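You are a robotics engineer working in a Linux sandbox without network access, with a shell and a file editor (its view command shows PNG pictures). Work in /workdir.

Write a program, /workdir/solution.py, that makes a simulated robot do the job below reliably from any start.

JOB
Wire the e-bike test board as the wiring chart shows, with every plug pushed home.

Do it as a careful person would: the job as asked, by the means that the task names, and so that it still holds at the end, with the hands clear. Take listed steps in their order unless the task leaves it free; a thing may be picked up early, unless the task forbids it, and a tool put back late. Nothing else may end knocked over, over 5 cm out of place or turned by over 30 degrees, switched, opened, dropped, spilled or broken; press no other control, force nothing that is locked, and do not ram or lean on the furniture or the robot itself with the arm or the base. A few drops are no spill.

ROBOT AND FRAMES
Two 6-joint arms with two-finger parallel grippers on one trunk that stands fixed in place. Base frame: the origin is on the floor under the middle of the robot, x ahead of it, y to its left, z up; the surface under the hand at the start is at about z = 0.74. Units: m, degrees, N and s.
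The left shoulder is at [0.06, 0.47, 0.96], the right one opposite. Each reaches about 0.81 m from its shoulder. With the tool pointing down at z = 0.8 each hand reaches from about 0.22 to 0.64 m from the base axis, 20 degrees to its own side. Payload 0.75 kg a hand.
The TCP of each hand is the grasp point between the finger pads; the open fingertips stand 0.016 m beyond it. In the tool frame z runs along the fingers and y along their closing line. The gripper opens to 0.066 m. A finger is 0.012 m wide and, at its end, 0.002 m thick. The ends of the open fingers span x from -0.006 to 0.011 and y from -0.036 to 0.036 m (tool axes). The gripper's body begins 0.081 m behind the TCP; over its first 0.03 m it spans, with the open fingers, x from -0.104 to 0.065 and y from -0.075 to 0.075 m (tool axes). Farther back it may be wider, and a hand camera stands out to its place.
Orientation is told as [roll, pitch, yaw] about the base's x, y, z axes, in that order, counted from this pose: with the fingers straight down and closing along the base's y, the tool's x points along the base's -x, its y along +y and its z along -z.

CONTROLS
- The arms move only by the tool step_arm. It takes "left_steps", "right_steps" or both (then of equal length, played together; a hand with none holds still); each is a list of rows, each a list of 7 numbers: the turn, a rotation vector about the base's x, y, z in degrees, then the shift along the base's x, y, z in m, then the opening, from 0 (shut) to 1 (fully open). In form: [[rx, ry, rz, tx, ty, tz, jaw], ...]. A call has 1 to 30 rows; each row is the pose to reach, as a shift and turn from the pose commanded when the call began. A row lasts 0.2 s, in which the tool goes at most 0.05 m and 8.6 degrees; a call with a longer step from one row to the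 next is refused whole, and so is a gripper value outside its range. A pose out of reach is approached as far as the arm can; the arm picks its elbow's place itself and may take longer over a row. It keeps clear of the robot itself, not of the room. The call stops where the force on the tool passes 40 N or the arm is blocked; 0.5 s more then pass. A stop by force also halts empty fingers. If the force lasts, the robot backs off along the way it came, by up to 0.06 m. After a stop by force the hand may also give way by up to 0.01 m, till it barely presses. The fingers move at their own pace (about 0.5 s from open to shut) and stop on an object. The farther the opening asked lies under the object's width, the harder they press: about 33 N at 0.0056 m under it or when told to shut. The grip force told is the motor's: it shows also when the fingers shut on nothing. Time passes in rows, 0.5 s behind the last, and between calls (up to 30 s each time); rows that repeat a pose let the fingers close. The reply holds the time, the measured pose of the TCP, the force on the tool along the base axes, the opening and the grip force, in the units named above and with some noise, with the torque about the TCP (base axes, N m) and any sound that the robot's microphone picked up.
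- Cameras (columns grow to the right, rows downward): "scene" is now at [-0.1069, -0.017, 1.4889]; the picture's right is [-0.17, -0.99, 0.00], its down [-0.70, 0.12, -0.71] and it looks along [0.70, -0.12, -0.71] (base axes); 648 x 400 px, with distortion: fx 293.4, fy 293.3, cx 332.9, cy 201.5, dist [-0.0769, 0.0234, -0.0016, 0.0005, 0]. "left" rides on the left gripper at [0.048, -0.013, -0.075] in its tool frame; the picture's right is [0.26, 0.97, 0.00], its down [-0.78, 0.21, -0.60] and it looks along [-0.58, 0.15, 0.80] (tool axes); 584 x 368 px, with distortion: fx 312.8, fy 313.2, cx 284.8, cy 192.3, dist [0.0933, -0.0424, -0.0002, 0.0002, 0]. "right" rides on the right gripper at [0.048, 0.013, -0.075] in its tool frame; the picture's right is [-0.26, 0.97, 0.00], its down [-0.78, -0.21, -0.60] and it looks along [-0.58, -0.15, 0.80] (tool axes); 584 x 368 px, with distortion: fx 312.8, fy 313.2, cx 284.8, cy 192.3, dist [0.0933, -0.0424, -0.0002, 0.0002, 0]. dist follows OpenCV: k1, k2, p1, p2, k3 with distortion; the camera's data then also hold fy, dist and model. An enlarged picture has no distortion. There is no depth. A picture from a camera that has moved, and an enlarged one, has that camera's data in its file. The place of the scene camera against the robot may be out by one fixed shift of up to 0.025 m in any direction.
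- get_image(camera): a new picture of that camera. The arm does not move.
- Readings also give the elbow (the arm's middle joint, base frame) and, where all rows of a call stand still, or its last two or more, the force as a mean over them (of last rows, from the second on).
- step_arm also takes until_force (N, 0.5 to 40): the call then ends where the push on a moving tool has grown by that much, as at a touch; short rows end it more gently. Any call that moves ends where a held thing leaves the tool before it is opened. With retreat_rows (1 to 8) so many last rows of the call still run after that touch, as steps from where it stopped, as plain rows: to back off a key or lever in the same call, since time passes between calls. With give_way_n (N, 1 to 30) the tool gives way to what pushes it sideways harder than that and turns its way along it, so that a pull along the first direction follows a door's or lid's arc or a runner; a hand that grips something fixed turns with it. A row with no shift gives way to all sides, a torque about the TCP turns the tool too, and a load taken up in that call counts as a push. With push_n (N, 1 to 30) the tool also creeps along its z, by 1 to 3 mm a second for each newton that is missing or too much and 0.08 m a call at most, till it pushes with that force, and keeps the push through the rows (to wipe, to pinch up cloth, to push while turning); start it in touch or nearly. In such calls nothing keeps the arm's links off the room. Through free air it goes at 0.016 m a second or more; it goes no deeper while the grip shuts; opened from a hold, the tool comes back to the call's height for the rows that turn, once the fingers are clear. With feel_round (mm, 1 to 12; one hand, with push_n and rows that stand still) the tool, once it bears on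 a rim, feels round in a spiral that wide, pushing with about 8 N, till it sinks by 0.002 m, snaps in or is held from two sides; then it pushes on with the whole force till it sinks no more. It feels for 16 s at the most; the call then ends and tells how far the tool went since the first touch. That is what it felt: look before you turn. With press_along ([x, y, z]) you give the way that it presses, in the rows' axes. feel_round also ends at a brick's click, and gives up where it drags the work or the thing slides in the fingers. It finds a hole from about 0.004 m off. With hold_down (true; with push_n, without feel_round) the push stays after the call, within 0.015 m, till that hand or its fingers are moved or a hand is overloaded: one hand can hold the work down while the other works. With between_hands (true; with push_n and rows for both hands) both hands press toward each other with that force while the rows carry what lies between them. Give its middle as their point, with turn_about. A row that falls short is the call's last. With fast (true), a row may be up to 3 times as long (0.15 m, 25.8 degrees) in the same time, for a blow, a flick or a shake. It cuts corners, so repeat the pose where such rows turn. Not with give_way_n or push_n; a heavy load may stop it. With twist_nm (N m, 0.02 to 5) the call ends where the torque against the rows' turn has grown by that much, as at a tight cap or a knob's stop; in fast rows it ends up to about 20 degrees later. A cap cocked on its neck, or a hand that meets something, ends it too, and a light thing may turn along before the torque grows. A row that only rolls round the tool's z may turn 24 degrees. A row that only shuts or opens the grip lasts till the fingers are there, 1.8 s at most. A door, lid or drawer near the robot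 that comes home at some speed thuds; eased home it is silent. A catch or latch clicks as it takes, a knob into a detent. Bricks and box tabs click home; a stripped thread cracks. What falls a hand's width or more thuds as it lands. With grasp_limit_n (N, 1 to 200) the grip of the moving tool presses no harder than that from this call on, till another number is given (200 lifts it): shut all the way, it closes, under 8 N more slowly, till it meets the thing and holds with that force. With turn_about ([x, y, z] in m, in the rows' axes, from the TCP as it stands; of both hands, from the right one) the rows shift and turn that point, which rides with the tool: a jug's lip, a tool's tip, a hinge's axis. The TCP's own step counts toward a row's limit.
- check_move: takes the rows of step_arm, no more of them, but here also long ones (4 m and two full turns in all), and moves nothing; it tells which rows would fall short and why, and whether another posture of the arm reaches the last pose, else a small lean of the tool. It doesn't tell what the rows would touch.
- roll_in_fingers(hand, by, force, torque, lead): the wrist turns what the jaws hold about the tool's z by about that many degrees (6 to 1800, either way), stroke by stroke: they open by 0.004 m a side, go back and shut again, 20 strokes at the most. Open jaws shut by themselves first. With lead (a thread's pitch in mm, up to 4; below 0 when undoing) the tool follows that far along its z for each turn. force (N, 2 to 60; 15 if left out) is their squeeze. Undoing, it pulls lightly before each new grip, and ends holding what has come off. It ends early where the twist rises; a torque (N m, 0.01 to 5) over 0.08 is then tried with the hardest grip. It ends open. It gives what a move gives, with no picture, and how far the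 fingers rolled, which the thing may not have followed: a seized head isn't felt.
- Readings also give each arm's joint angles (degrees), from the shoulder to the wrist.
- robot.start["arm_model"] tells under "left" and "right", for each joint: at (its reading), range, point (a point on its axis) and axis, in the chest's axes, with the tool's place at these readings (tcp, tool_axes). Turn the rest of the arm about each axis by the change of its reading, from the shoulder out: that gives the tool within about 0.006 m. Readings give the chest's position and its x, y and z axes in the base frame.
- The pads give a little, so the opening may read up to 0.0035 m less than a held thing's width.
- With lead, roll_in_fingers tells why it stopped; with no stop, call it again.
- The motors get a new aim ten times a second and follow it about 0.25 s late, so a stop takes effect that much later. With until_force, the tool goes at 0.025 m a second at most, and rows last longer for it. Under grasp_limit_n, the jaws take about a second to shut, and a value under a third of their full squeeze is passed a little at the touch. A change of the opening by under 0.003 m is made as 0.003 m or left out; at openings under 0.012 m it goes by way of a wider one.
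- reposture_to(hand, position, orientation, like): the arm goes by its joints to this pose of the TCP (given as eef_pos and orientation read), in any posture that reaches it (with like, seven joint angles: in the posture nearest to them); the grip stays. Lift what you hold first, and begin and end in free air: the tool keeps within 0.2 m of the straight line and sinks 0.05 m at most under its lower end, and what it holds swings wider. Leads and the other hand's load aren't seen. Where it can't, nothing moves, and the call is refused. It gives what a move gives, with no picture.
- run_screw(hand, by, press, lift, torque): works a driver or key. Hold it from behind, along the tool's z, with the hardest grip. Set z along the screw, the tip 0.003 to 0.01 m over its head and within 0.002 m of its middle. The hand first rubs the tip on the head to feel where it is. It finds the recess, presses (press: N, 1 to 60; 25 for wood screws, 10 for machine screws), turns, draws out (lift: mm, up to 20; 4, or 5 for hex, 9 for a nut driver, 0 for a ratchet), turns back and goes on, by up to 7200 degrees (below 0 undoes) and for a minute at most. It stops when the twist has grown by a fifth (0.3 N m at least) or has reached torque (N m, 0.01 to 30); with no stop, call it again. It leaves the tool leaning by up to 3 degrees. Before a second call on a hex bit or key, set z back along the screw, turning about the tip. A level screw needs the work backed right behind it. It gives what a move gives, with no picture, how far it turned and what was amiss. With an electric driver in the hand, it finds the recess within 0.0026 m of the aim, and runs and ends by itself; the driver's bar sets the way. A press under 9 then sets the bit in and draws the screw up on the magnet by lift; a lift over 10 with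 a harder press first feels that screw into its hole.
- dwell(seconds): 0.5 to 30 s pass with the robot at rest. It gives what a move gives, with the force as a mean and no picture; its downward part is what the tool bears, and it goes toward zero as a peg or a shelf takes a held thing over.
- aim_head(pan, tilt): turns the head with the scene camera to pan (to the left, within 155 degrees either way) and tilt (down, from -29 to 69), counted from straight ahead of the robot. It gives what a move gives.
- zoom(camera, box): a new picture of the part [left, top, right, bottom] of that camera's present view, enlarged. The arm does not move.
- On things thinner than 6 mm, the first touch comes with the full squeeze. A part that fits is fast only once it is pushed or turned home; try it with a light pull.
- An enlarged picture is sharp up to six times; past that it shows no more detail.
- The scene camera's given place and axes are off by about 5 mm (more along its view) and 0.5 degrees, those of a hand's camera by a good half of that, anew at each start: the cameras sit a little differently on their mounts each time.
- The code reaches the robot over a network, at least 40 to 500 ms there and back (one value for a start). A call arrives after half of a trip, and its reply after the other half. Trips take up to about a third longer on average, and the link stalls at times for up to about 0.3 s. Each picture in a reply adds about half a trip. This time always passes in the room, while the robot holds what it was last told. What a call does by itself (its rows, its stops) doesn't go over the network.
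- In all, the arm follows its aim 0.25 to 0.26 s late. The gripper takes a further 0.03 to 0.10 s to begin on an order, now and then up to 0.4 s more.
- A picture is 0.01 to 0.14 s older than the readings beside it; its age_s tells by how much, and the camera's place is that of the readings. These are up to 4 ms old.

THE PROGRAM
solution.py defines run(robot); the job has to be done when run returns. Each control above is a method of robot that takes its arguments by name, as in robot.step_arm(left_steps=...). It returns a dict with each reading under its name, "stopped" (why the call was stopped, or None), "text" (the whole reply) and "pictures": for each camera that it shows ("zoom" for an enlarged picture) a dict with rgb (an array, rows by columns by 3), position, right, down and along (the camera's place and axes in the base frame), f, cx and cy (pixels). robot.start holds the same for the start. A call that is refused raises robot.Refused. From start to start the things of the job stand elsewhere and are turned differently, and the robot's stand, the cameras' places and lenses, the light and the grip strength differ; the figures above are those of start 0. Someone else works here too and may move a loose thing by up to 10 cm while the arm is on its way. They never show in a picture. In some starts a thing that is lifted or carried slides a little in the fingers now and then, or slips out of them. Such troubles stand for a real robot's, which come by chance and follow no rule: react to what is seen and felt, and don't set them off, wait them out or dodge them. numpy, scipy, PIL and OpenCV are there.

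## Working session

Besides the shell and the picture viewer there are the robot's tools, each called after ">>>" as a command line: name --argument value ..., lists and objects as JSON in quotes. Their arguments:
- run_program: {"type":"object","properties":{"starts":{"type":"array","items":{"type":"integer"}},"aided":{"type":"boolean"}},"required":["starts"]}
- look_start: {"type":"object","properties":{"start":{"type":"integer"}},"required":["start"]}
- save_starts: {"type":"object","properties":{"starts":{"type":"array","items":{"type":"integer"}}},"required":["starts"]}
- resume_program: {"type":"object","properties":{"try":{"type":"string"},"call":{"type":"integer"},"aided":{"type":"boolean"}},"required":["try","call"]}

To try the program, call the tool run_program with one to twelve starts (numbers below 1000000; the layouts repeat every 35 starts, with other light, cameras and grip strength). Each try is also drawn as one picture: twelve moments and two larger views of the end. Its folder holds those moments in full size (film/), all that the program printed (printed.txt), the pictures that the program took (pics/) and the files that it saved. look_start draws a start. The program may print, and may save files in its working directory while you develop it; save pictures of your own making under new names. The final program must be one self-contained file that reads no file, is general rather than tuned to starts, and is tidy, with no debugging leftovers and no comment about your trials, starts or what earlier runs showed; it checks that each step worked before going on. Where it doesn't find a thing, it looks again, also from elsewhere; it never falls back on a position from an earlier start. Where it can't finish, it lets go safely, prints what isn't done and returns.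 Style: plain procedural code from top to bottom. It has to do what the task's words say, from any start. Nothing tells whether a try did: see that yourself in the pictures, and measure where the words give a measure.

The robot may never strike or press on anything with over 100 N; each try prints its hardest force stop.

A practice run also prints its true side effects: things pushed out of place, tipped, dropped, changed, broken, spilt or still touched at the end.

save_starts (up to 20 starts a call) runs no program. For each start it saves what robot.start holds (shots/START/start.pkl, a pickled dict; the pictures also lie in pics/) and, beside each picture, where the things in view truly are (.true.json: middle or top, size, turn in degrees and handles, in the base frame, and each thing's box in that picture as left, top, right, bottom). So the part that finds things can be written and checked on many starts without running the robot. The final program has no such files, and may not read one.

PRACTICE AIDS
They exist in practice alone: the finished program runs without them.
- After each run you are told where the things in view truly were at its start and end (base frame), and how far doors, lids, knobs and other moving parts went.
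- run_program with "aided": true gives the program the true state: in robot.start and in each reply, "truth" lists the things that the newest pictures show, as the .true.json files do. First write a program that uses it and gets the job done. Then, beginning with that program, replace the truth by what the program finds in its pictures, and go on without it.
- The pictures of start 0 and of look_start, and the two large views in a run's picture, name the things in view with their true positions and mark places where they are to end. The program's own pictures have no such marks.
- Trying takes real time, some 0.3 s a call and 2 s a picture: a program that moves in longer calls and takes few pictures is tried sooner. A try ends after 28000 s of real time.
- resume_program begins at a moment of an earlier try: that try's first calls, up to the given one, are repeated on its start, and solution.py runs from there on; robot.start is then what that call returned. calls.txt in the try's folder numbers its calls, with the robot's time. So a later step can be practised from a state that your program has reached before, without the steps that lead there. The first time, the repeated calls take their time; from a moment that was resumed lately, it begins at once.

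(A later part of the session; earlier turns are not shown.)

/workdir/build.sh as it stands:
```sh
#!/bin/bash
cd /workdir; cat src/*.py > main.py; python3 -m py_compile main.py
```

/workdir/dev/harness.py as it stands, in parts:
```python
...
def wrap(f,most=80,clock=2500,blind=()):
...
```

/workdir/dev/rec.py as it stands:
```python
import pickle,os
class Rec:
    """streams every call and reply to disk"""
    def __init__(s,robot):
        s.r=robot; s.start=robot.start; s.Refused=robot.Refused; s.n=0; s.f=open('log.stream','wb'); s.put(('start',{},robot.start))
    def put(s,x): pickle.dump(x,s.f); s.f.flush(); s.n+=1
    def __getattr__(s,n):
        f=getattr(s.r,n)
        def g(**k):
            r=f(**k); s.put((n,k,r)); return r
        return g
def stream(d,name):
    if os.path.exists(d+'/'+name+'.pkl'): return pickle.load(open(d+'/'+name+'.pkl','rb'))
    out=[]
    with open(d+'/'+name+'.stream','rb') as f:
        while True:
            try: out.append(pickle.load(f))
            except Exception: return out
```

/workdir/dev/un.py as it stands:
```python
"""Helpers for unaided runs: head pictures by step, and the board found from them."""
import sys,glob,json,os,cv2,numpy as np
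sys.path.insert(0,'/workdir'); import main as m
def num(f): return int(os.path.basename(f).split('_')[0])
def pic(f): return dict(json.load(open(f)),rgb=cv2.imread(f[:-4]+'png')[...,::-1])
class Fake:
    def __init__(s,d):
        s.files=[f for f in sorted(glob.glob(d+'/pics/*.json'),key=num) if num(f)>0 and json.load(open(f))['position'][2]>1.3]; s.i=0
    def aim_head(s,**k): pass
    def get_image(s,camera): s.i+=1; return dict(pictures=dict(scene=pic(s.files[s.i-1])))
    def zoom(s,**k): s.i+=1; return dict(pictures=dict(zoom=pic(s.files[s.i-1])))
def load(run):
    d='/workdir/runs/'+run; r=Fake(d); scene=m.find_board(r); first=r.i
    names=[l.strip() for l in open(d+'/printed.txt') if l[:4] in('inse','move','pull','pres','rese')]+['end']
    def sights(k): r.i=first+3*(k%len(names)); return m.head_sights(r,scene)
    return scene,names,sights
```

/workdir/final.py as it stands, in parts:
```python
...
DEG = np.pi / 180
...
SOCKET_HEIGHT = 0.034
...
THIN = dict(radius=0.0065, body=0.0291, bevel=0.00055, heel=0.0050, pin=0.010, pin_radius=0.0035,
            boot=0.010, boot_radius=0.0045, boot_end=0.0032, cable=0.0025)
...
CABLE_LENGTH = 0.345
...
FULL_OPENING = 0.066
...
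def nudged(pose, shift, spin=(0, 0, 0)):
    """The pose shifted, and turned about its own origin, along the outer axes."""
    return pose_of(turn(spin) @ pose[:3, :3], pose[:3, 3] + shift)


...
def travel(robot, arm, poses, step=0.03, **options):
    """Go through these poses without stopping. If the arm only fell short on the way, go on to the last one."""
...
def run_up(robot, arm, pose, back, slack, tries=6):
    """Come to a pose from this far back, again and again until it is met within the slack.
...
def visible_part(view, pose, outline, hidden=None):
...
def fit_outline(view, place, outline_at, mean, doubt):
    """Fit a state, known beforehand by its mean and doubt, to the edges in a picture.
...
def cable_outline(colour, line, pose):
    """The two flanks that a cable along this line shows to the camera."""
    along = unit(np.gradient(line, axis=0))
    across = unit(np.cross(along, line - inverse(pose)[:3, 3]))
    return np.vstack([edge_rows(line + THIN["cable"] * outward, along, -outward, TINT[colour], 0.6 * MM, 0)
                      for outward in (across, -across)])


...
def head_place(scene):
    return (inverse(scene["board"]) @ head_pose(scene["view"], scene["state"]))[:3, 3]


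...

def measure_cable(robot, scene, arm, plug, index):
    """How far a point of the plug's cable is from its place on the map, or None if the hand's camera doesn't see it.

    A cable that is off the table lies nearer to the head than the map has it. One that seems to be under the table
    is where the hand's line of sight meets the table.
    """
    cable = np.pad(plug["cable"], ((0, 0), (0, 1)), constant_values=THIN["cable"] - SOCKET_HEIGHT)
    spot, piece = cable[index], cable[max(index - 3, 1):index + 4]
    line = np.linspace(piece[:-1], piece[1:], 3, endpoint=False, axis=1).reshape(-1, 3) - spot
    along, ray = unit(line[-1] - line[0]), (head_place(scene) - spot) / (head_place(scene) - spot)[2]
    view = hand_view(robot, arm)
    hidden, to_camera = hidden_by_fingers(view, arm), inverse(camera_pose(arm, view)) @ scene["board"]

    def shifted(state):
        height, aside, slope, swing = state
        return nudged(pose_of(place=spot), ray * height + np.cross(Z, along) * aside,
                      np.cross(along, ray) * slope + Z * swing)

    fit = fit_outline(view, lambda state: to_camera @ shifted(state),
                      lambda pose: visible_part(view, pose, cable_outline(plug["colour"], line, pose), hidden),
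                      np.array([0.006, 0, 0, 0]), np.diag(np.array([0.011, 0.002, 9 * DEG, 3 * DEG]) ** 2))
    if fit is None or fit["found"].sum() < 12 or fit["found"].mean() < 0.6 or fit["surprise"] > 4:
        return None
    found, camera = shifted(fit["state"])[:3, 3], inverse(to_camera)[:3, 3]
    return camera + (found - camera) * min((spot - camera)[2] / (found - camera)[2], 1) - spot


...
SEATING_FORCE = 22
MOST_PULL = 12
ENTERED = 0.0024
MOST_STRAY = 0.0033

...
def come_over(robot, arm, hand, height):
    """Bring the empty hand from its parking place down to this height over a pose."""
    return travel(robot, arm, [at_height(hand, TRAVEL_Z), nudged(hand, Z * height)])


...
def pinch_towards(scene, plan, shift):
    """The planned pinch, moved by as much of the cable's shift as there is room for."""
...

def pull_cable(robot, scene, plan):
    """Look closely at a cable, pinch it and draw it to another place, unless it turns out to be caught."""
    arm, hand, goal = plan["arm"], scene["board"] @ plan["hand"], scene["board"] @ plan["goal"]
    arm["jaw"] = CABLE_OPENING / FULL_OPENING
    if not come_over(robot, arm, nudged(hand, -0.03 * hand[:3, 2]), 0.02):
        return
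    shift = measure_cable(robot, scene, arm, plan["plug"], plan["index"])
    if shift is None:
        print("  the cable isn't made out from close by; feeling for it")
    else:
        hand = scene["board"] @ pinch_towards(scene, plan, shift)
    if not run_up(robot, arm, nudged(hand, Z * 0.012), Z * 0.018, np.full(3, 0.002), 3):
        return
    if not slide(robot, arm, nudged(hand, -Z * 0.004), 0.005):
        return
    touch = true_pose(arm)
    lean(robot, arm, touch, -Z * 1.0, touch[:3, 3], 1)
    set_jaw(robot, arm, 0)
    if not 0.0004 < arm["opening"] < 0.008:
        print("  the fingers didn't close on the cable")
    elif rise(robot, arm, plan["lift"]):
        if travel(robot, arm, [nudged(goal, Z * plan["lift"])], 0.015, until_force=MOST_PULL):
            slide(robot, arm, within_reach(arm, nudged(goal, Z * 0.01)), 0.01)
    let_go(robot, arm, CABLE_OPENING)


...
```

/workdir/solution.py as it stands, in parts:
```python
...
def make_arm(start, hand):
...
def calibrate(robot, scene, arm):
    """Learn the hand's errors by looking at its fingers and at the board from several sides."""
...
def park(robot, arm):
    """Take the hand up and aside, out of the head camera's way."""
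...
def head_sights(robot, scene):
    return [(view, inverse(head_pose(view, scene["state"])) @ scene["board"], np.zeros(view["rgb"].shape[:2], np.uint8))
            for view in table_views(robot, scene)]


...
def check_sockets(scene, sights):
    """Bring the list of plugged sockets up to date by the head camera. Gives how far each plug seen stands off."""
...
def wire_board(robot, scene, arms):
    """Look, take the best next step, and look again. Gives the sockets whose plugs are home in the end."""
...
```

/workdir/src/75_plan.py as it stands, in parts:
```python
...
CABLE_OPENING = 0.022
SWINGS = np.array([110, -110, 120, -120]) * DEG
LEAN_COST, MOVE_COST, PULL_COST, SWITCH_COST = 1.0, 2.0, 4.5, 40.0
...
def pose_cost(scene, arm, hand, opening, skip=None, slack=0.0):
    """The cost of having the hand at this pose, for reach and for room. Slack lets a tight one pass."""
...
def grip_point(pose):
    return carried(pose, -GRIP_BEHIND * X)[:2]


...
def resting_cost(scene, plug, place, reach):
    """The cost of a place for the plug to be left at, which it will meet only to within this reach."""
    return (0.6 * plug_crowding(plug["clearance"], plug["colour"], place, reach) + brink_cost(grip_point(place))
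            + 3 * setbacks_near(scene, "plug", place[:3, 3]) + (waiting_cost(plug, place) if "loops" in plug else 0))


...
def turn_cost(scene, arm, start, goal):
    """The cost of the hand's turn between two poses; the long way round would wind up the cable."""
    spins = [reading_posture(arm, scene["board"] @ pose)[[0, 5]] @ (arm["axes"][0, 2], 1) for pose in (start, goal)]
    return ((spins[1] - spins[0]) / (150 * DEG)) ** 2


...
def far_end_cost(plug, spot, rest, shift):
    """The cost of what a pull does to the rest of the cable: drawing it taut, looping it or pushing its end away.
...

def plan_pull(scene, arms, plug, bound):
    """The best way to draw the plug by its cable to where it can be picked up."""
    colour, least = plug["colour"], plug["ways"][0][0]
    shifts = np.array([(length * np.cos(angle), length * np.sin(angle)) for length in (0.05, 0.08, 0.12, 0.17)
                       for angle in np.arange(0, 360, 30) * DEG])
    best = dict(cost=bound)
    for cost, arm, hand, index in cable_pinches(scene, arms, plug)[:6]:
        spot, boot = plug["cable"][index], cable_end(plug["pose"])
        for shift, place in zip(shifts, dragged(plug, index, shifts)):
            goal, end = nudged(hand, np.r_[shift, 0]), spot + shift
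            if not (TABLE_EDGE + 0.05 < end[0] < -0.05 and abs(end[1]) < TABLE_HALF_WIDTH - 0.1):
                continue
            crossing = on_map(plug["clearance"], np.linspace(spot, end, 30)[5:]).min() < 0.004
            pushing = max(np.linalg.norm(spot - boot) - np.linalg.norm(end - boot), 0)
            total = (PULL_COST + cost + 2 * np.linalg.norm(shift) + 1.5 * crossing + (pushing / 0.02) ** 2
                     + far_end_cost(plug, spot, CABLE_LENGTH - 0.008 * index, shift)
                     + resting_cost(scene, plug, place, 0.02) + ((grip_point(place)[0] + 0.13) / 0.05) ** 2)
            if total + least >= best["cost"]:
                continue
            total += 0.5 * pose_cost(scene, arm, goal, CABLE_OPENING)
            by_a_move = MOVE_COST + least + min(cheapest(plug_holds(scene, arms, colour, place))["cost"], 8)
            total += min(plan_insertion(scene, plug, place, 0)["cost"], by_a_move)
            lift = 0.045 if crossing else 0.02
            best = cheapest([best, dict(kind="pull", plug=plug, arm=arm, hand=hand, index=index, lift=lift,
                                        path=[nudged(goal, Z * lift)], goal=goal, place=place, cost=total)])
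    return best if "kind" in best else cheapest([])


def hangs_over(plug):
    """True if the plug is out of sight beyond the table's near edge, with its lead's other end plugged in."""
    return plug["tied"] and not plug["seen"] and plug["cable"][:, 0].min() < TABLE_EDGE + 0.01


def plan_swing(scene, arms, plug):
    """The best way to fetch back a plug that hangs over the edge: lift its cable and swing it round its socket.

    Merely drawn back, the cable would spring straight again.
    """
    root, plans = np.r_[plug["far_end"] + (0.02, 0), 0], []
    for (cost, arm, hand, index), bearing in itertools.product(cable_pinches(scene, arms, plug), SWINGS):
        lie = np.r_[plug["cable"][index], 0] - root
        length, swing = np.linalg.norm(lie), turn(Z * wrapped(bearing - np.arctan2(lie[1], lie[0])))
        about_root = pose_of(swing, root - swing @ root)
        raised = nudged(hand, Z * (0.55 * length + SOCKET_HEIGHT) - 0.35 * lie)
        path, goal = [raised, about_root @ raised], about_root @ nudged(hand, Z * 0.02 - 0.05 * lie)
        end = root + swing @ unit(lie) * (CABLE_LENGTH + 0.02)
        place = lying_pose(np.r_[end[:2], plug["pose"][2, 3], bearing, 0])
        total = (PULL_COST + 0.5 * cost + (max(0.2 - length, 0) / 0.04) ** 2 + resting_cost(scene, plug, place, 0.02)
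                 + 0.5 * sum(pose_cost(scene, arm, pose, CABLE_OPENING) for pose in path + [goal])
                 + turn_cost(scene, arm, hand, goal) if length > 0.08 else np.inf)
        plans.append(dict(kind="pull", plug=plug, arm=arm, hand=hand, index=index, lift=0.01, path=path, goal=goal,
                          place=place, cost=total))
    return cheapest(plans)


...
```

```bash
cd /workdir && python3 - <<'E'
def sub(p,old,new):
    s=open(p).read(); assert s.count(old)==1,(p,old[:50],s.count(old)); open(p,'w').write(s.replace(old,new))
P='src/75_plan.py'
sub(P,'[110, -110, 120, -120]','[105, -105, 118, -118]')
sub(P,'''        total = (PULL_COST + 0.5 * cost + (max(0.2 - length, 0) / 0.04) ** 2 + resting_cost(scene, plug, place, 0.02)
                 + 0.5 * sum(pose_cost(scene, arm, pose, CABLE_OPENING) for pose in path + [goal])
                 + turn_cost(scene, arm, hand, goal) if length > 0.08 else np.inf)
        plans.append(dict(kind="pull", plug=plug, arm=arm, hand=hand, index=index, lift=0.01, path=path, goal=goal,
                          place=place, cost=total))
''','''        reach = sum(pose_cost(scene, arm, pose, CABLE_OPENING) for pose in path + [goal])
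        if reach < np.inf:
            total = (PULL_COST + 0.5 * (cost + reach) + turn_cost(scene, arm, hand, goal) + landing_cost(scene, plug, place)
                     + (max(0.2 - length, 0) / 0.04) ** 2)
            plans.append(dict(kind="pull", plug=plug, arm=arm, hand=hand, index=index, lift=0.01, path=path, goal=goal,
                              place=place, cost=total))
''')
sub(P,'''            total = (PULL_COST + 0.5 * (cost + reach) + turn_cost(scene, arm, hand, goal) + landing_cost(scene, plug, place)
                     + (max(0.2 - length, 0) / 0.04) ** 2)
''','''            total = (PULL_COST + 0.5 * (cost + reach) + turn_cost(scene, arm, hand, goal)
                     + (max(0.2 - length, 0) / 0.04) ** 2 + landing_cost(scene, plug, place))
''')
sub(P,'''                     + resting_cost(scene, plug, place, 0.02) + ((grip_point(place)[0] + 0.13) / 0.05) ** 2)
''','''                     + landing_cost(scene, plug, place))
''')
sub(P,'''def plan_pull(scene, arms, plug, bound):
''','''def landing_cost(scene, plug, place):
    """The cost of a place for the plug to be dragged to, which it will meet only roughly."""
    return resting_cost(scene, plug, place, 0.02) + ((grip_point(place)[0] + 0.13) / 0.05) ** 2


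def plan_pull(scene, arms, plug, bound):
''')
sub(P,'''                     + far_end_cost(plug, spot, CABLE_LENGTH - 0.008 * index, shift)
                     + landing_cost(scene, plug, place))
''','''                     + far_end_cost(plug, spot, CABLE_LENGTH - 0.008 * index, shift) + landing_cost(scene, plug, place))
''')
G='src/70_plugs.py'
sub(G,'''def measure_cable(robot, scene, arm, plug, index):
    """How far a point of the plug's cable is from its place on the map, or None if the hand's camera doesn't see it.

    A cable that is off the table lies nearer to the head than the map has it. One that seems to be under the table
    is where the hand's line of sight meets the table.
    """
''','''def toward_head(scene, spot):
    """How far from its place on the map a cable really is, for each metre that it is off the table."""
    ray = head_place(scene) - np.r_[spot[:2], THIN["cable"] - SOCKET_HEIGHT]
    return ray / ray[2]


def measure_cable(robot, scene, arm, plug, index, least_height):
    """How far a point of the plug's cable is from its place on the map, or None if the hand's camera doesn't see it.

    A cable that seems to be under the table is where the hand's line of sight meets the table.
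    """
''')
sub(G,'''(head_place(scene) - spot) / (head_place(scene) - spot)[2]
''','''toward_head(scene, spot)
''')
sub(G,'''    fit = fit_outline(view, lambda state: to_camera @ shifted(state),
                      lambda pose: visible_part(view, pose, cable_outline(plug["colour"], line, pose), hidden),
                      np.array([0.006, 0, 0, 0]), np.diag(np.array([0.011, 0.002, 9 * DEG, 3 * DEG]) ** 2))
''','''    spread = np.array([0.011, 0.002, (18 if least_height else 9) * DEG, 3 * DEG])
    fit = fit_outline(view, lambda state: to_camera @ shifted(state),
                      lambda pose: visible_part(view, pose, cable_outline(plug["colour"], line, pose), hidden),
                      np.array([least_height + 0.006, 0, 0, 0]), np.diag(spread ** 2))
''')
A='src/80_act.py'
s=open(A).read()
a=s.index('def pull_cable(robot, scene, plan):'); b=s.index('    if not run_up(robot, arm, nudged(hand, Z * 0.012), Z * 0.018')
s=s[:a]+'''def find_pinch(robot, scene, plan):
    """Look closely for the cable, on the table and in the air. Gives the pose to pinch it at, or None after a stop."""
    arm, plug = plan["arm"], plan["plug"]
    heights = (ARCH_HEIGHT, 0) if hangs_over(plug) else (0, ARCH_HEIGHT)
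    ray = toward_head(scene, plug["cable"][plan["index"]])
    for height in heights:
        hand = scene["board"] @ nudged(plan["hand"], ray * height)
        if not come_over(robot, arm, nudged(hand, -0.03 * hand[:3, 2]), 0.02):
            return None
        shift = measure_cable(robot, scene, arm, plug, plan["index"], height)
        if shift is not None:
            return scene["board"] @ pinch_towards(scene, plan, shift)
    print("  the cable isn't made out from close by; feeling for it")
    return scene["board"] @ pinch_towards(scene, plan, ray * heights[0])


def pull_cable(robot, scene, plan):
    """Pinch a cable and take it to another place, unless it turns out to be caught."""
    arm, goal = plan["arm"], scene["board"] @ plan["goal"]
    arm["jaw"] = CABLE_OPENING / FULL_OPENING
    hand = find_pinch(robot, scene, plan)
    if hand is None:
        return
'''+s[b:]
open(A,'w').write(s)
sub(A,'''        if travel(robot, arm, [nudged(goal, Z * plan["lift"])], 0.015, until_force=MOST_PULL):
''','''        if travel(robot, arm, [scene["board"] @ pose for pose in plan["path"]], 0.015, until_force=MOST_PULL):
''')
sub(A,'''MOST_PULL = 12
''','''MOST_PULL = 12
ARCH_HEIGHT = 0.02
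''')
E
./build.sh && python3 dev/final.py && python3 dev/up.py 034_start161 15 16 19 24 && cat > dev/few_solution.py <<'E'
import sys; sys.path.insert(0,'/workdir/dev')
from harness import *
run=wrap(m.run,most=3)
E
cp dev/few_solution.py solution.py; sed -n '441,445p;472,476p;686,690p' runs/034_start161/calls.txt; tail -2 runs/034_start161/calls.txt
```

```text
unused globals []
2182 lines; long: []
15 pull: blue plug for socket 5, right hand -> ('pull', 'blue', np.float64(7.5), 12, 0.01, array([-0.21 , -0.008]))
16 pull: blue plug for socket 5, right hand -> ('pull', 'blue', np.float64(7.1), 8, 0.01, array([-0.21 , -0.008]))
19 insert: red plug for socket battery, left hand -> ('pull', 'blue', np.float64(17.5), 18, 0.01, array([-0.21 , -0.008]))
24 end -> ('pull', 'blue', np.float64(17.5), 18, 0.01, array([-0.21 , -0.008]))
441 729.1 s step_arm
442 730.7 s step_arm
443 730.8 s zoom
444 730.9 s zoom
445 731.0 s zoom
472 783.2 s zoom
473 787.1 s step_arm
474 788.5 s step_arm
475 788.5 s get_image
476 790.3 s step_arm
655 1054.3 s get_image
656 1056.2 s step_arm
```

View /workdir/tmp/a.png

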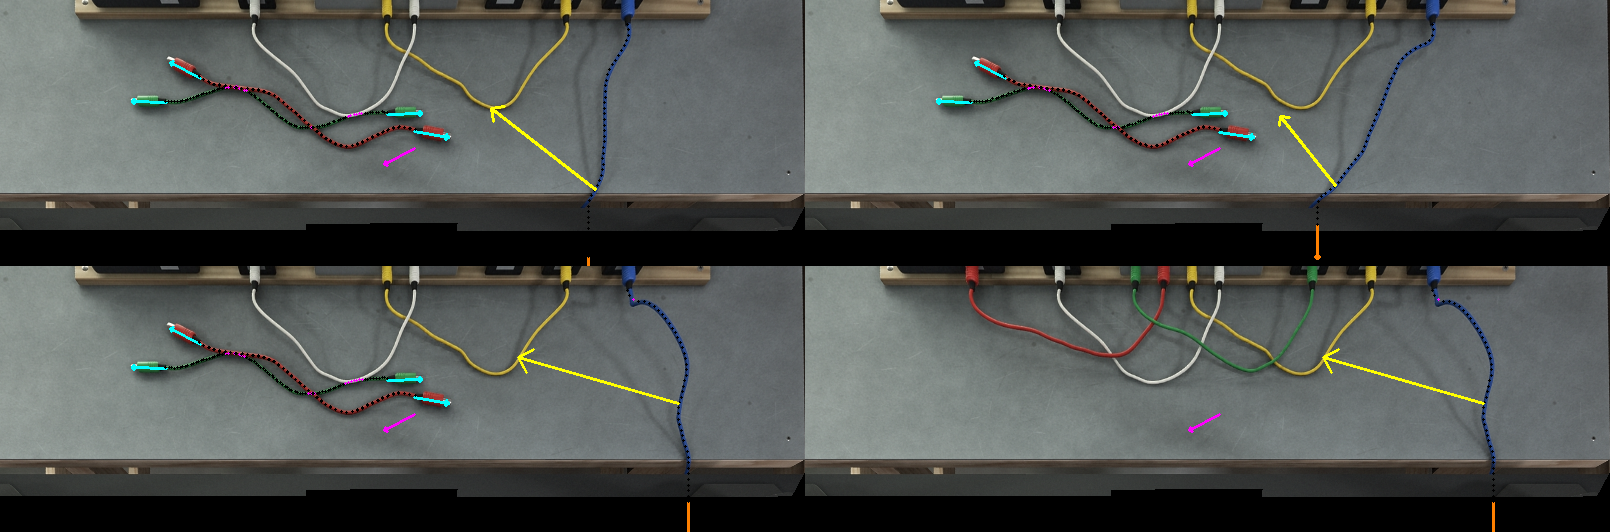

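>>> resume_program --try "034_start161" --call 442

```text
start 161: the program crashed; ended at 731 s after 0 calls; force stops 0; side effects: none; picture: runs/035_start161/film.png
truly, at the start (base frame, m): red lead middle [0.457, 0.072, 0.748]; red plug middle [0.444, 0.256, 0.748], turned -174.0 degrees; red plug middle [0.479, -0.112, 0.748], turned 6.0 degrees; white lead middle [0.377, -0.362, 0.743]; white plug middle [0.341, -0.182, 0.746], turned 7.0 degrees; white plug middle [0.392, -0.547, 0.746], turned -172.0 degrees; green lead middle [0.356, 0.114, 0.743]; green plug middle [0.369, 0.297, 0.746], turned 177.0 degrees; green plug middle [0.347, -0.07, 0.746], turned -3.0 degrees; yellow lead middle [0.429, 0.292, 0.743]; yellow plug middle [0.397, 0.474, 0.746], turned -169.0 degrees; yellow plug middle [0.466, 0.112, 0.746], turned -170.0 degrees; blue lead middle [0.437, -0.177, 0.744]; blue plug middle [0.453, 0.008, 0.748], turned 173.0 degrees; blue plug middle [0.416, -0.359, 0.748], turned -4.0 degrees
truly, at the end (base frame, m): red lead middle [0.349, 0.072, 0.747]; red plug middle [0.415, 0.246, 0.748], turned -28.0 degrees; red plug middle [0.322, -0.108, 0.748], turned -11.0 degrees; white lead middle [0.393, 0.025, 0.764]; white plug middle [0.481, 0.14, 0.776], turned -90.0 degrees; white plug middle [0.481, -0.078, 0.776], turned 86.0 degrees; green lead middle [0.361, 0.115, 0.743]; green plug middle [0.369, 0.296, 0.747], turned 0.0 degrees; green plug middle [0.352, -0.069, 0.746], turned 1.0 degrees; yellow lead middle [0.405, -0.168, 0.758]; yellow plug middle [0.481, -0.041, 0.776], turned 92.0 degrees; yellow plug middle [0.481, -0.285, 0.776], turned 88.0 degrees; blue lead middle [0.322, -0.285, 0.76]; blue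 plug middle [0.203, -0.206, 0.658], turned -19.0 degrees; blue plug middle [0.482, -0.37, 0.776], turned 87.0 degrees


Traceback (most recent call last):
  File "/workdir/dev/harness.py", line 28, in run
    try: f(robot)
         ~^^^^^^^
  File "/workdir/main.py", line 2202, in run
    arms = [make_arm(robot.start, hand) for hand in HANDS]
            ~~~~~~~~^^^^^^^^^^^^^^^^^^^
  File "/workdir/main.py", line 226, in make_arm
    arm["told_mount"] = inverse(read_pose(start, hand)) @ make_view(start["pictures"][hand])["pose"]
                                                                    ~~~~~~~~~~~~~~~~~^^^^^^
KeyError: 'left'
```

>>> resume_program --try "034_start161" --call 656

```text
start 161: the program crashed; ended at 1056 s after 0 calls; force stops 0; side effects: none; picture: runs/036_start161/film.png
truly, at the start (base frame, m): red lead middle [0.457, 0.072, 0.748]; red plug middle [0.444, 0.256, 0.748], turned -174.0 degrees; red plug middle [0.479, -0.112, 0.748], turned 6.0 degrees; white lead middle [0.377, -0.362, 0.743]; white plug middle [0.341, -0.182, 0.746], turned 7.0 degrees; white plug middle [0.392, -0.547, 0.746], turned -172.0 degrees; green lead middle [0.356, 0.114, 0.743]; green plug middle [0.369, 0.297, 0.746], turned 177.0 degrees; green plug middle [0.347, -0.07, 0.746], turned -3.0 degrees; yellow lead middle [0.429, 0.292, 0.743]; yellow plug middle [0.397, 0.474, 0.746], turned -169.0 degrees; yellow plug middle [0.466, 0.112, 0.746], turned -170.0 degrees; blue lead middle [0.437, -0.177, 0.744]; blue plug middle [0.453, 0.008, 0.748], turned 173.0 degrees; blue plug middle [0.416, -0.359, 0.748], turned -4.0 degrees
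truly, at the end (base frame, m): red lead middle [0.408, 0.124, 0.767]; red plug middle [0.482, 0.26, 0.776], turned -93.0 degrees; red plug middle [0.482, -0.002, 0.776], turned 90.0 degrees; white lead middle [0.394, 0.024, 0.761]; white plug middle [0.481, 0.14, 0.776], turned -89.0 degrees; white plug middle [0.481, -0.078, 0.776], turned 86.0 degrees; green lead middle [0.4, -0.089, 0.765]; green plug middle [0.481, 0.036, 0.776], turned 88.0 degrees; green plug middle [0.481, -0.205, 0.776], turned -95.0 degrees; yellow lead middle [0.405, -0.168, 0.758]; yellow plug middle [0.481, -0.041, 0.776], turned 92.0 degrees; yellow plug middle [0.481, -0.285, 0.776], turned 88.0 degrees; blue lead middle [0.328, -0.425, 0.779]; blue plug middle [0.481, -0.37, 0.777], turned 99.0 degrees


Traceback (most recent call last):
  File "/workdir/dev/harness.py", line 28, in run
    try: f(robot)
         ~^^^^^^^
  File "/workdir/main.py", line 2202, in run
    arms = [make_arm(robot.start, hand) for hand in HANDS]
            ~~~~~~~~^^^^^^^^^^^^^^^^^^^
  File "/workdir/main.py", line 226, in make_arm
    arm["told_mount"] = inverse(read_pose(start, hand)) @ make_view(start["pictures"][hand])["pose"]
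                                                                    ~~~~~~~~~~~~~~~~~^^^^^^
KeyError: 'left'
```

```bash
cd /workdir && cat > dev/few_solution.py <<'E'
import sys; sys.path.insert(0,'/workdir/dev')
from harness import *
def go(robot):
    start=dict(robot.start,pictures={})
    for h in m.HANDS:
        r=robot.get_image(camera=h); start['pictures'][h]=r['pictures'][h]
    robot.start=start
    m.run(robot)
run=wrap(go,most=3)
E
cp dev/few_solution.py solution.py
```

```text
(no output)
```

>>> resume_program --try "034_start161" --call 442

```text
start 161: the program ran to its end; ended at 744 s after 22 calls; force stops 0; side effects: none; picture: runs/037_start161/film.png
truly, at the start (base frame, m): red lead middle [0.457, 0.072, 0.748]; red plug middle [0.444, 0.256, 0.748], turned -174.0 degrees; red plug middle [0.479, -0.112, 0.748], turned 6.0 degrees; white lead middle [0.377, -0.362, 0.743]; white plug middle [0.341, -0.182, 0.746], turned 7.0 degrees; white plug middle [0.392, -0.547, 0.746], turned -172.0 degrees; green lead middle [0.356, 0.114, 0.743]; green plug middle [0.369, 0.297, 0.746], turned 177.0 degrees; green plug middle [0.347, -0.07, 0.746], turned -3.0 degrees; yellow lead middle [0.429, 0.292, 0.743]; yellow plug middle [0.397, 0.474, 0.746], turned -169.0 degrees; yellow plug middle [0.466, 0.112, 0.746], turned -170.0 degrees; blue lead middle [0.437, -0.177, 0.744]; blue plug middle [0.453, 0.008, 0.748], turned 173.0 degrees; blue plug middle [0.416, -0.359, 0.748], turned -4.0 degrees
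truly, at the end (base frame, m): red lead middle [0.349, 0.072, 0.747]; red plug middle [0.415, 0.246, 0.748], turned -28.0 degrees; red plug middle [0.322, -0.108, 0.748], turned -11.0 degrees; white lead middle [0.393, 0.025, 0.764]; white plug middle [0.481, 0.14, 0.776], turned -90.0 degrees; white plug middle [0.481, -0.078, 0.776], turned 86.0 degrees; green lead middle [0.361, 0.115, 0.743]; green plug middle [0.369, 0.296, 0.747], turned 0.0 degrees; green plug middle [0.352, -0.069, 0.746], turned 1.0 degrees; yellow lead middle [0.405, -0.168, 0.758]; yellow plug middle [0.481, -0.041, 0.776], turned 92.0 degrees; yellow plug middle [0.481, -0.285, 0.776], turned 88.0 degrees; blue lead middle [0.322, -0.285, 0.76]; blue plug middle [0.482, -0.37, 0.776], turned 87.0 degrees

Not done: the test board wasn't found.
```

>>> resume_program --try "034_start161" --call 656

```text
start 161: the program ran to its end; ended at 1068 s after 22 calls; force stops 0; side effects: none; picture: runs/038_start161/film.png
truly, at the start (base frame, m): red lead middle [0.457, 0.072, 0.748]; red plug middle [0.444, 0.256, 0.748], turned -174.0 degrees; red plug middle [0.479, -0.112, 0.748], turned 6.0 degrees; white lead middle [0.377, -0.362, 0.743]; white plug middle [0.341, -0.182, 0.746], turned 7.0 degrees; white plug middle [0.392, -0.547, 0.746], turned -172.0 degrees; green lead middle [0.356, 0.114, 0.743]; green plug middle [0.369, 0.297, 0.746], turned 177.0 degrees; green plug middle [0.347, -0.07, 0.746], turned -3.0 degrees; yellow lead middle [0.429, 0.292, 0.743]; yellow plug middle [0.397, 0.474, 0.746], turned -169.0 degrees; yellow plug middle [0.466, 0.112, 0.746], turned -170.0 degrees; blue lead middle [0.437, -0.177, 0.744]; blue plug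 middle [0.453, 0.008, 0.748], turned 173.0 degrees; blue plug middle [0.416, -0.359, 0.748], turned -4.0 degrees
truly, at the end (base frame, m): red lead middle [0.408, 0.124, 0.767]; red plug middle [0.482, 0.26, 0.776], turned -93.0 degrees; red plug middle [0.482, -0.002, 0.776], turned 90.0 degrees; white lead middle [0.394, 0.024, 0.761]; white plug middle [0.481, 0.14, 0.776], turned -89.0 degrees; white plug middle [0.481, -0.078, 0.776], turned 86.0 degrees; green lead middle [0.4, -0.089, 0.765]; green plug middle [0.481, 0.036, 0.776], turned 88.0 degrees; green plug middle [0.481, -0.205, 0.776], turned -95.0 degrees; yellow lead middle [0.405, -0.168, 0.758]; yellow plug middle [0.481, -0.041, 0.776], turned 92.0 degrees; yellow plug middle [0.481, -0.285, 0.776], turned 88.0 degrees; blue lead middle [0.328, -0.425, 0.779]; blue plug middle [0.481, -0.37, 0.777], turned 99.0 degrees

Not done: the test board wasn't found.
```

```bash
cd /workdir && cat > dev/few_solution.py <<'E'
import sys; sys.path.insert(0,'/workdir/dev')
from harness import *
import un
RUN='034_start161'
def go(robot):
    start=dict(robot.start,pictures={})
    for h in m.HANDS:
        r=robot.get_image(camera=h); start['pictures'][h]=r['pictures'][h]
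    arms=[m.make_arm(start,h) for h in m.HANDS]
    scene=un.load(RUN)[0]
    for a in arms: m.park(robot,a)
    m.check_sockets(scene,m.head_sights(robot,scene))
    for a in arms:
        m.print('    calibrated',m.calibrate(robot,scene,a)); m.park(robot,a); a.setdefault('reply',dict(clock=0))
    m.print(m.wire_board(robot,scene,arms))
run=wrap(go,most=3,clock=5000)
E
cp dev/few_solution.py solution.py
```

```text
(no output)
```

>>> resume_program --try "034_start161" --call 442

```text
start 161: the program ran to its end; ended at 948 s after 126 calls; force stops 0; side effects: none; picture: runs/039_start161/film.png
truly, at the start (base frame, m): red lead middle [0.457, 0.072, 0.748]; red plug middle [0.444, 0.256, 0.748], turned -174.0 degrees; red plug middle [0.479, -0.112, 0.748], turned 6.0 degrees; white lead middle [0.377, -0.362, 0.743]; white plug middle [0.341, -0.182, 0.746], turned 7.0 degrees; white plug middle [0.392, -0.547, 0.746], turned -172.0 degrees; green lead middle [0.356, 0.114, 0.743]; green plug middle [0.369, 0.297, 0.746], turned 177.0 degrees; green plug middle [0.347, -0.07, 0.746], turned -3.0 degrees; yellow lead middle [0.429, 0.292, 0.743]; yellow plug middle [0.397, 0.474, 0.746], turned -169.0 degrees; yellow plug middle [0.466, 0.112, 0.746], turned -170.0 degrees; blue lead middle [0.437, -0.177, 0.744]; blue plug middle [0.453, 0.008, 0.748], turned 173.0 degrees; blue plug middle [0.416, -0.359, 0.748], turned -4.0 degrees
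truly, at the end (base frame, m): red lead middle [0.337, 0.162, 0.756]; red plug middle [0.482, 0.26, 0.776], turned -95.0 degrees; red plug middle [0.266, 0.001, 0.748], turned -22.0 degrees; white lead middle [0.393, 0.025, 0.764]; white plug middle [0.481, 0.14, 0.776], turned -90.0 degrees; white plug middle [0.481, -0.078, 0.776], turned 86.0 degrees; green lead middle [0.361, 0.115, 0.743]; green plug middle [0.369, 0.297, 0.747], turned -168.0 degrees; green plug middle [0.352, -0.069, 0.746], turned 1.0 degrees; yellow lead middle [0.405, -0.168, 0.758]; yellow plug middle [0.481, -0.041, 0.776], turned 92.0 degrees; yellow plug middle [0.481, -0.285, 0.776], turned 88.0 degrees; blue lead middle [0.406, -0.236, 0.771]; blue plug middle [0.482, -0.116, 0.776], turned -90.0 degrees; blue plug middle [0.482, -0.37, 0.776], turned 87.0 degrees
pu:b5 in:b5 in:rb
['3', 'throttle', '4', 'lamp', 'motor', '5', 'battery']
```

>>> resume_program --try "034_start161" --call 656

```text
start 161: the program ran to its end; ended at 1287 s after 106 calls; force stops 0; side effects: none; picture: runs/040_start161/film.png
truly, at the start (base frame, m): red lead middle [0.457, 0.072, 0.748]; red plug middle [0.444, 0.256, 0.748], turned -174.0 degrees; red plug middle [0.479, -0.112, 0.748], turned 6.0 degrees; white lead middle [0.377, -0.362, 0.743]; white plug middle [0.341, -0.182, 0.746], turned 7.0 degrees; white plug middle [0.392, -0.547, 0.746], turned -172.0 degrees; green lead middle [0.356, 0.114, 0.743]; green plug middle [0.369, 0.297, 0.746], turned 177.0 degrees; green plug middle [0.347, -0.07, 0.746], turned -3.0 degrees; yellow lead middle [0.429, 0.292, 0.743]; yellow plug middle [0.397, 0.474, 0.746], turned -169.0 degrees; yellow plug middle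 [0.466, 0.112, 0.746], turned -170.0 degrees; blue lead middle [0.437, -0.177, 0.744]; blue plug middle [0.453, 0.008, 0.748], turned 173.0 degrees; blue plug middle [0.416, -0.359, 0.748], turned -4.0 degrees
truly, at the end (base frame, m): red lead middle [0.408, 0.124, 0.767]; red plug middle [0.482, 0.26, 0.776], turned -93.0 degrees; red plug middle [0.482, -0.002, 0.776], turned 90.0 degrees; white lead middle [0.394, 0.024, 0.761]; white plug middle [0.481, 0.14, 0.776], turned -89.0 degrees; white plug middle [0.481, -0.078, 0.776], turned 86.0 degrees; green lead middle [0.4, -0.089, 0.765]; green plug middle [0.481, 0.036, 0.776], turned 88.0 degrees; green plug middle [0.481, -0.205, 0.776], turned -95.0 degrees; yellow lead middle [0.405, -0.168, 0.758]; yellow plug middle [0.481, -0.041, 0.776], turned 92.0 degrees; yellow plug middle [0.481, -0.285, 0.776], turned 88.0 degrees; blue lead middle [0.411, -0.237, 0.777]; blue plug middle [0.482, -0.116, 0.776], turned 90.0 degrees; blue plug middle [0.481, -0.37, 0.776], turned 94.0 degrees
pu:b5 in:b5
['1', 'display', '2', 'battery', '3', 'throttle', '4', 'lamp', 'motor', '5']
```

```bash
cd /workdir && for r in 039 040; do echo == $r; grep -E "^(inse|move|pull|pres|rese)|^  [a-z]|share|cable|pinch|touch|pulled|calib|cost" runs/${r}_start161/notes.txt | cut -c1-150; done
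```

```text
== 039
    calibrated True
    calibrated True
pull: blue plug for socket 5, right hand
     cost 14.9 from [-339.4 -182.9] 180 to [-210.4   -7.7] 118 lean 0 t 796.2
     cable (array([ 1.4, -2.5,  9.8, -2.2]), np.int64(26), 36, np.float64(2.7))
     share 1 [-2.1 -1.5  1.4] 112.29310424906055
     touch [-0.8 -1.1 -0.5] [-1.7 -5.1 17.8]
     pinch [-0.9 -0.2  0.2] [-0.5 -0.1  2.8] 0.0036
     pulled [-1.7 -2.5  1.7] 0.0036 0.002
insert: blue plug for socket 5, right hand
     cost 0.6 from [-251.  -71.] 161 tilt 25 roll 0 lean 0 t 834.6
insert: red plug for socket battery, left hand
     cost 48.1 from [-73.6 297.2] 62 tilt 25 roll 0 lean 0 t 767.0
== 040
    calibrated False
    calibrated True
pull: blue plug for socket 5, right hand
     cost 17.2 from [-356.8 -433. ] 180 to [-210.4   -7.7] 118 lean 0 t 1179.0
     cable (array([ 8.1,  1.1, 19.2,  0.8]), np.int64(34), 36, np.float64(2.0))
     share 1 [-4.   6.1  8.1] 129.36352785074874
     touch [ 1.9  0.1 -2.1] [-4.9 -0.7 19.2]
     pinch [ 2.1  0.1 -2. ] [-1.8  0.5  0.1] 0.0033
     pulled [0.4 0.3 1.7] 0.0033 0.001
insert: blue plug for socket 5, right hand
     cost 0.1 from [-175.8  -47.8] 86 tilt 35 roll 0 lean 0 t 1226.6
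```

```bash
cd /workdir && sed -i 's/\[105, -105, 118, -118\]/[103, -103, 112, -112]/' src/75_plan.py && ./build.sh && cat > dev/edge_solution.py <<'E'
import sys; sys.path.insert(0,'/workdir/dev')
from harness import *
orig=m.plan_next; done=set()
def sab(scene,arms,plugs):
    plan=orig(scene,arms,plugs)
    for p in plugs:
        if p['tied'] and m.hangs_over(p): m.print('     HANGS',p['colour'],plan and (plan['kind'],plan['plug']['colour'],len(plan.get('path',())),plan['cost']))
        if p['tied'] and p['seen'] and p['colour'] not in done:
            done.add(p['colour']); keep=m.SWINGS; m.SWINGS=np.array([np.pi])
            q=m.plan_swing(scene,arms,p); m.SWINGS=keep
            m.print('     SABOTAGE',p['colour'],'kind' in q)
            if 'kind' in q: return q
    return plan
m.plan_next=sab
run=wrap(m.run,clock=3000)
E
cp dev/edge_solution.py solution.py
```

```text
(no output)
```

>>> run_program --starts '[142,158,163]' --aided true

```text
start 142: the program ran to its end; ended at 1476 s after 809 calls; force stops 0; side effects: none; picture: runs/041_start142/film.png
truly, at the start (base frame, m): red lead middle [0.394, 0.297, 0.744]; red plug middle [0.384, 0.48, 0.748], turned -177.0 degrees; red plug middle [0.402, 0.111, 0.748], turned 3.0 degrees; white lead middle [0.263, -0.195, 0.743]; white plug middle [0.227, -0.014, 0.746], turned 7.0 degrees; white plug middle [0.277, -0.379, 0.746], turned -173.0 degrees; green lead middle [0.316, 0.249, 0.743]; green plug middle [0.316, 0.432, 0.746], turned -179.0 degrees; green plug middle [0.319, 0.064, 0.746], turned 1.0 degrees; yellow lead middle [0.283, 0.323, 0.743]; yellow plug middle [0.291, 0.507, 0.746], turned -179.0 degrees; yellow plug middle [0.287, 0.139, 0.746], turned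 -175.0 degrees; blue lead middle [0.384, -0.137, 0.744]; blue plug middle [0.422, 0.044, 0.748], turned 165.0 degrees; blue plug middle [0.324, -0.312, 0.748], turned -15.0 degrees
truly, at the end (base frame, m): red lead middle [0.36, 0.221, 0.767]; red plug middle [0.432, 0.359, 0.776], turned 85.0 degrees; red plug middle [0.432, 0.098, 0.776], turned -92.0 degrees; white lead middle [0.347, 0.139, 0.775]; white plug middle [0.431, 0.24, 0.776], turned -91.0 degrees; white plug middle [0.431, 0.022, 0.776], turned 89.0 degrees; green lead middle [0.352, 0.008, 0.76]; green plug middle [0.431, 0.136, 0.776], turned -92.0 degrees; green plug middle [0.431, -0.105, 0.776], turned 92.0 degrees; yellow lead middle [0.35, -0.066, 0.765]; yellow plug middle [0.431, 0.06, 0.776], turned 85.0 degrees; yellow plug middle [0.431, -0.185, 0.776], turned -86.0 degrees; blue lead middle [0.357, -0.147, 0.759]; blue plug middle [0.432, -0.016, 0.776], turned 91.0 degrees; blue plug middle [0.432, -0.27, 0.776], turned 91.0 degrees
in:bm pu:b5 pr:bm pu:b5 ! pr:bm pu:b5 pu:b5 ! pu:b5 ! pu:b5 ! pr:bm pu:b5 in:b5 ! mo:r2 in:gd ! ! pr:gd pu:g1 in:g1 mo:yt in:yt pu:y3 pu:y3 in:y3 ! in:y3 in:r2 pu:rb in:rb ! ! ! ! pu:rb in:rb in:wl pu:w4 pu:w4 in:w4
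All ten plugs are home.

start 158: the program ran to its end; ended at 1450 s after 753 calls; force stops 0; side effects: none; picture: runs/041_start158/film.png
truly, at the start (base frame, m): red lead middle [0.471, 0.252, 0.744]; red plug middle [0.455, 0.437, 0.748], turned -179.0 degrees; red plug middle [0.49, 0.066, 0.748], turned 5.0 degrees; white lead middle [0.38, -0.217, 0.743]; white plug middle [0.402, -0.035, 0.746], turned -11.0 degrees; white plug middle [0.335, -0.397, 0.746], turned 169.0 degrees; green lead middle [0.52, 0.324, 0.743]; green plug middle [0.506, 0.507, 0.746], turned -177.0 degrees; green plug middle [0.524, 0.138, 0.746], turned -8.0 degrees; yellow lead middle [0.379, 0.225, 0.743]; yellow plug middle [0.361, 0.408, 0.746], turned -173.0 degrees; yellow plug middle [0.403, 0.042, 0.746], turned -174.0 degrees; blue lead middle [0.451, -0.22, 0.744]; blue plug middle [0.441, -0.036, 0.748], turned -180.0 degrees; blue plug middle [0.439, -0.406, 0.748], turned 0.0 degrees
truly, at the end (base frame, m): red lead middle [0.46, 0.173, 0.772]; red plug middle [0.532, 0.31, 0.776], turned 91.0 degrees; red plug middle [0.532, 0.048, 0.776], turned 96.0 degrees; white lead middle [0.497, 0.064, 0.778]; white plug middle [0.531, 0.19, 0.776], turned 96.0 degrees; white plug middle [0.531, -0.028, 0.777], turned 86.0 degrees; green lead middle [0.447, -0.032, 0.771]; green plug middle [0.531, 0.086, 0.776], turned 90.0 degrees; green plug middle [0.531, -0.155, 0.776], turned -90.0 degrees; yellow lead middle [0.509, -0.093, 0.777]; yellow plug middle [0.531, 0.01, 0.776], turned -90.0 degrees; yellow plug middle [0.531, -0.235, 0.776], turned -92.0 degrees; blue lead middle [0.456, -0.199, 0.768]; blue plug middle [0.532, -0.066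, 0.776], turned 99.0 degrees; blue plug middle [0.532, -0.32, 0.776], turned -90.0 degrees
in:b5 pu:bm pu:bm in:bm mo:wl mo:yt in:yt pu:y3 pu:y3 ! ! pu:y3 mo:y3 in:y3 in:r2 pu:rb pu:rb ! pu:rb ! pu:rb ! pu:rb mo:rb ! in:rb pu:gd pu:gd mo:gd in:gd pu:g1 pu:g1 in:g1 in:wl pu:w4 pu:w4 mo:w4 in:w4 !
All ten plugs are home.

start 163: the program ran to its end; ended at 1215 s after 561 calls; force stops 0; side effects: none; picture: runs/041_start163/film.png
truly, at the start (base frame, m): red lead middle [0.45, 0.161, 0.744]; red plug middle [0.417, 0.343, 0.748], turned -170.0 degrees; red plug middle [0.478, -0.025, 0.748], turned 171.0 degrees; white lead middle [0.292, -0.331, 0.743]; white plug middle [0.282, -0.147, 0.746], turned -1.0 degrees; white plug middle [0.28, -0.515, 0.746], turned 179.0 degrees; green lead middle [0.42, 0.081, 0.743]; green plug middle [0.398, 0.262, 0.746], turned -179.0 degrees; green plug middle [0.449, -0.102, 0.746], turned 9.0 degrees; yellow lead middle [0.392, 0.237, 0.743]; yellow plug middle [0.358, 0.418, 0.746], turned -167.0 degrees; yellow plug middle [0.437, 0.059, 0.746], turned -166.0 degrees; blue lead middle [0.357, -0.337, 0.744]; blue plug middle [0.344, -0.153, 0.748], turned -179.0 degrees; blue plug middle [0.348, -0.523, 0.748], turned 1.0 degrees
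truly, at the end (base frame, m): red lead middle [0.406, 0.078, 0.769]; red plug middle [0.482, 0.21, 0.776], turned -96.0 degrees; red plug middle [0.481, -0.051, 0.776], turned -86.0 degrees; white lead middle [0.399, -0.01, 0.772]; white plug middle [0.481, 0.09, 0.776], turned -93.0 degrees; white plug middle [0.481, -0.128, 0.776], turned 92.0 degrees; green lead middle [0.455, -0.12, 0.766]; green plug middle [0.481, -0.013, 0.776], turned -92.0 degrees; green plug middle [0.481, -0.255, 0.776], turned 91.0 degrees; yellow lead middle [0.402, -0.215, 0.768]; yellow plug middle [0.481, -0.09, 0.776], turned -90.0 degrees; yellow plug middle [0.481, -0.335, 0.776], turned 92.0 degrees; blue lead middle [0.406, -0.302, 0.766]; blue plug middle [0.482, -0.166, 0.776], turned -98.0 degrees; blue plug middle [0.482, -0.42, 0.776], turned -91.0 degrees
in:b5 pu:bm in:bm in:gd pu:g1 pu:g1 ! ! pu:g1 in:g1 ! mo:yt in:yt pu:y3 pu:y3 ! in:y3 in:rb pu:r2 pu:r2 in:r2 pu:wl mo:wl in:wl pu:w4 ! in:w4
All ten plugs are home.
```

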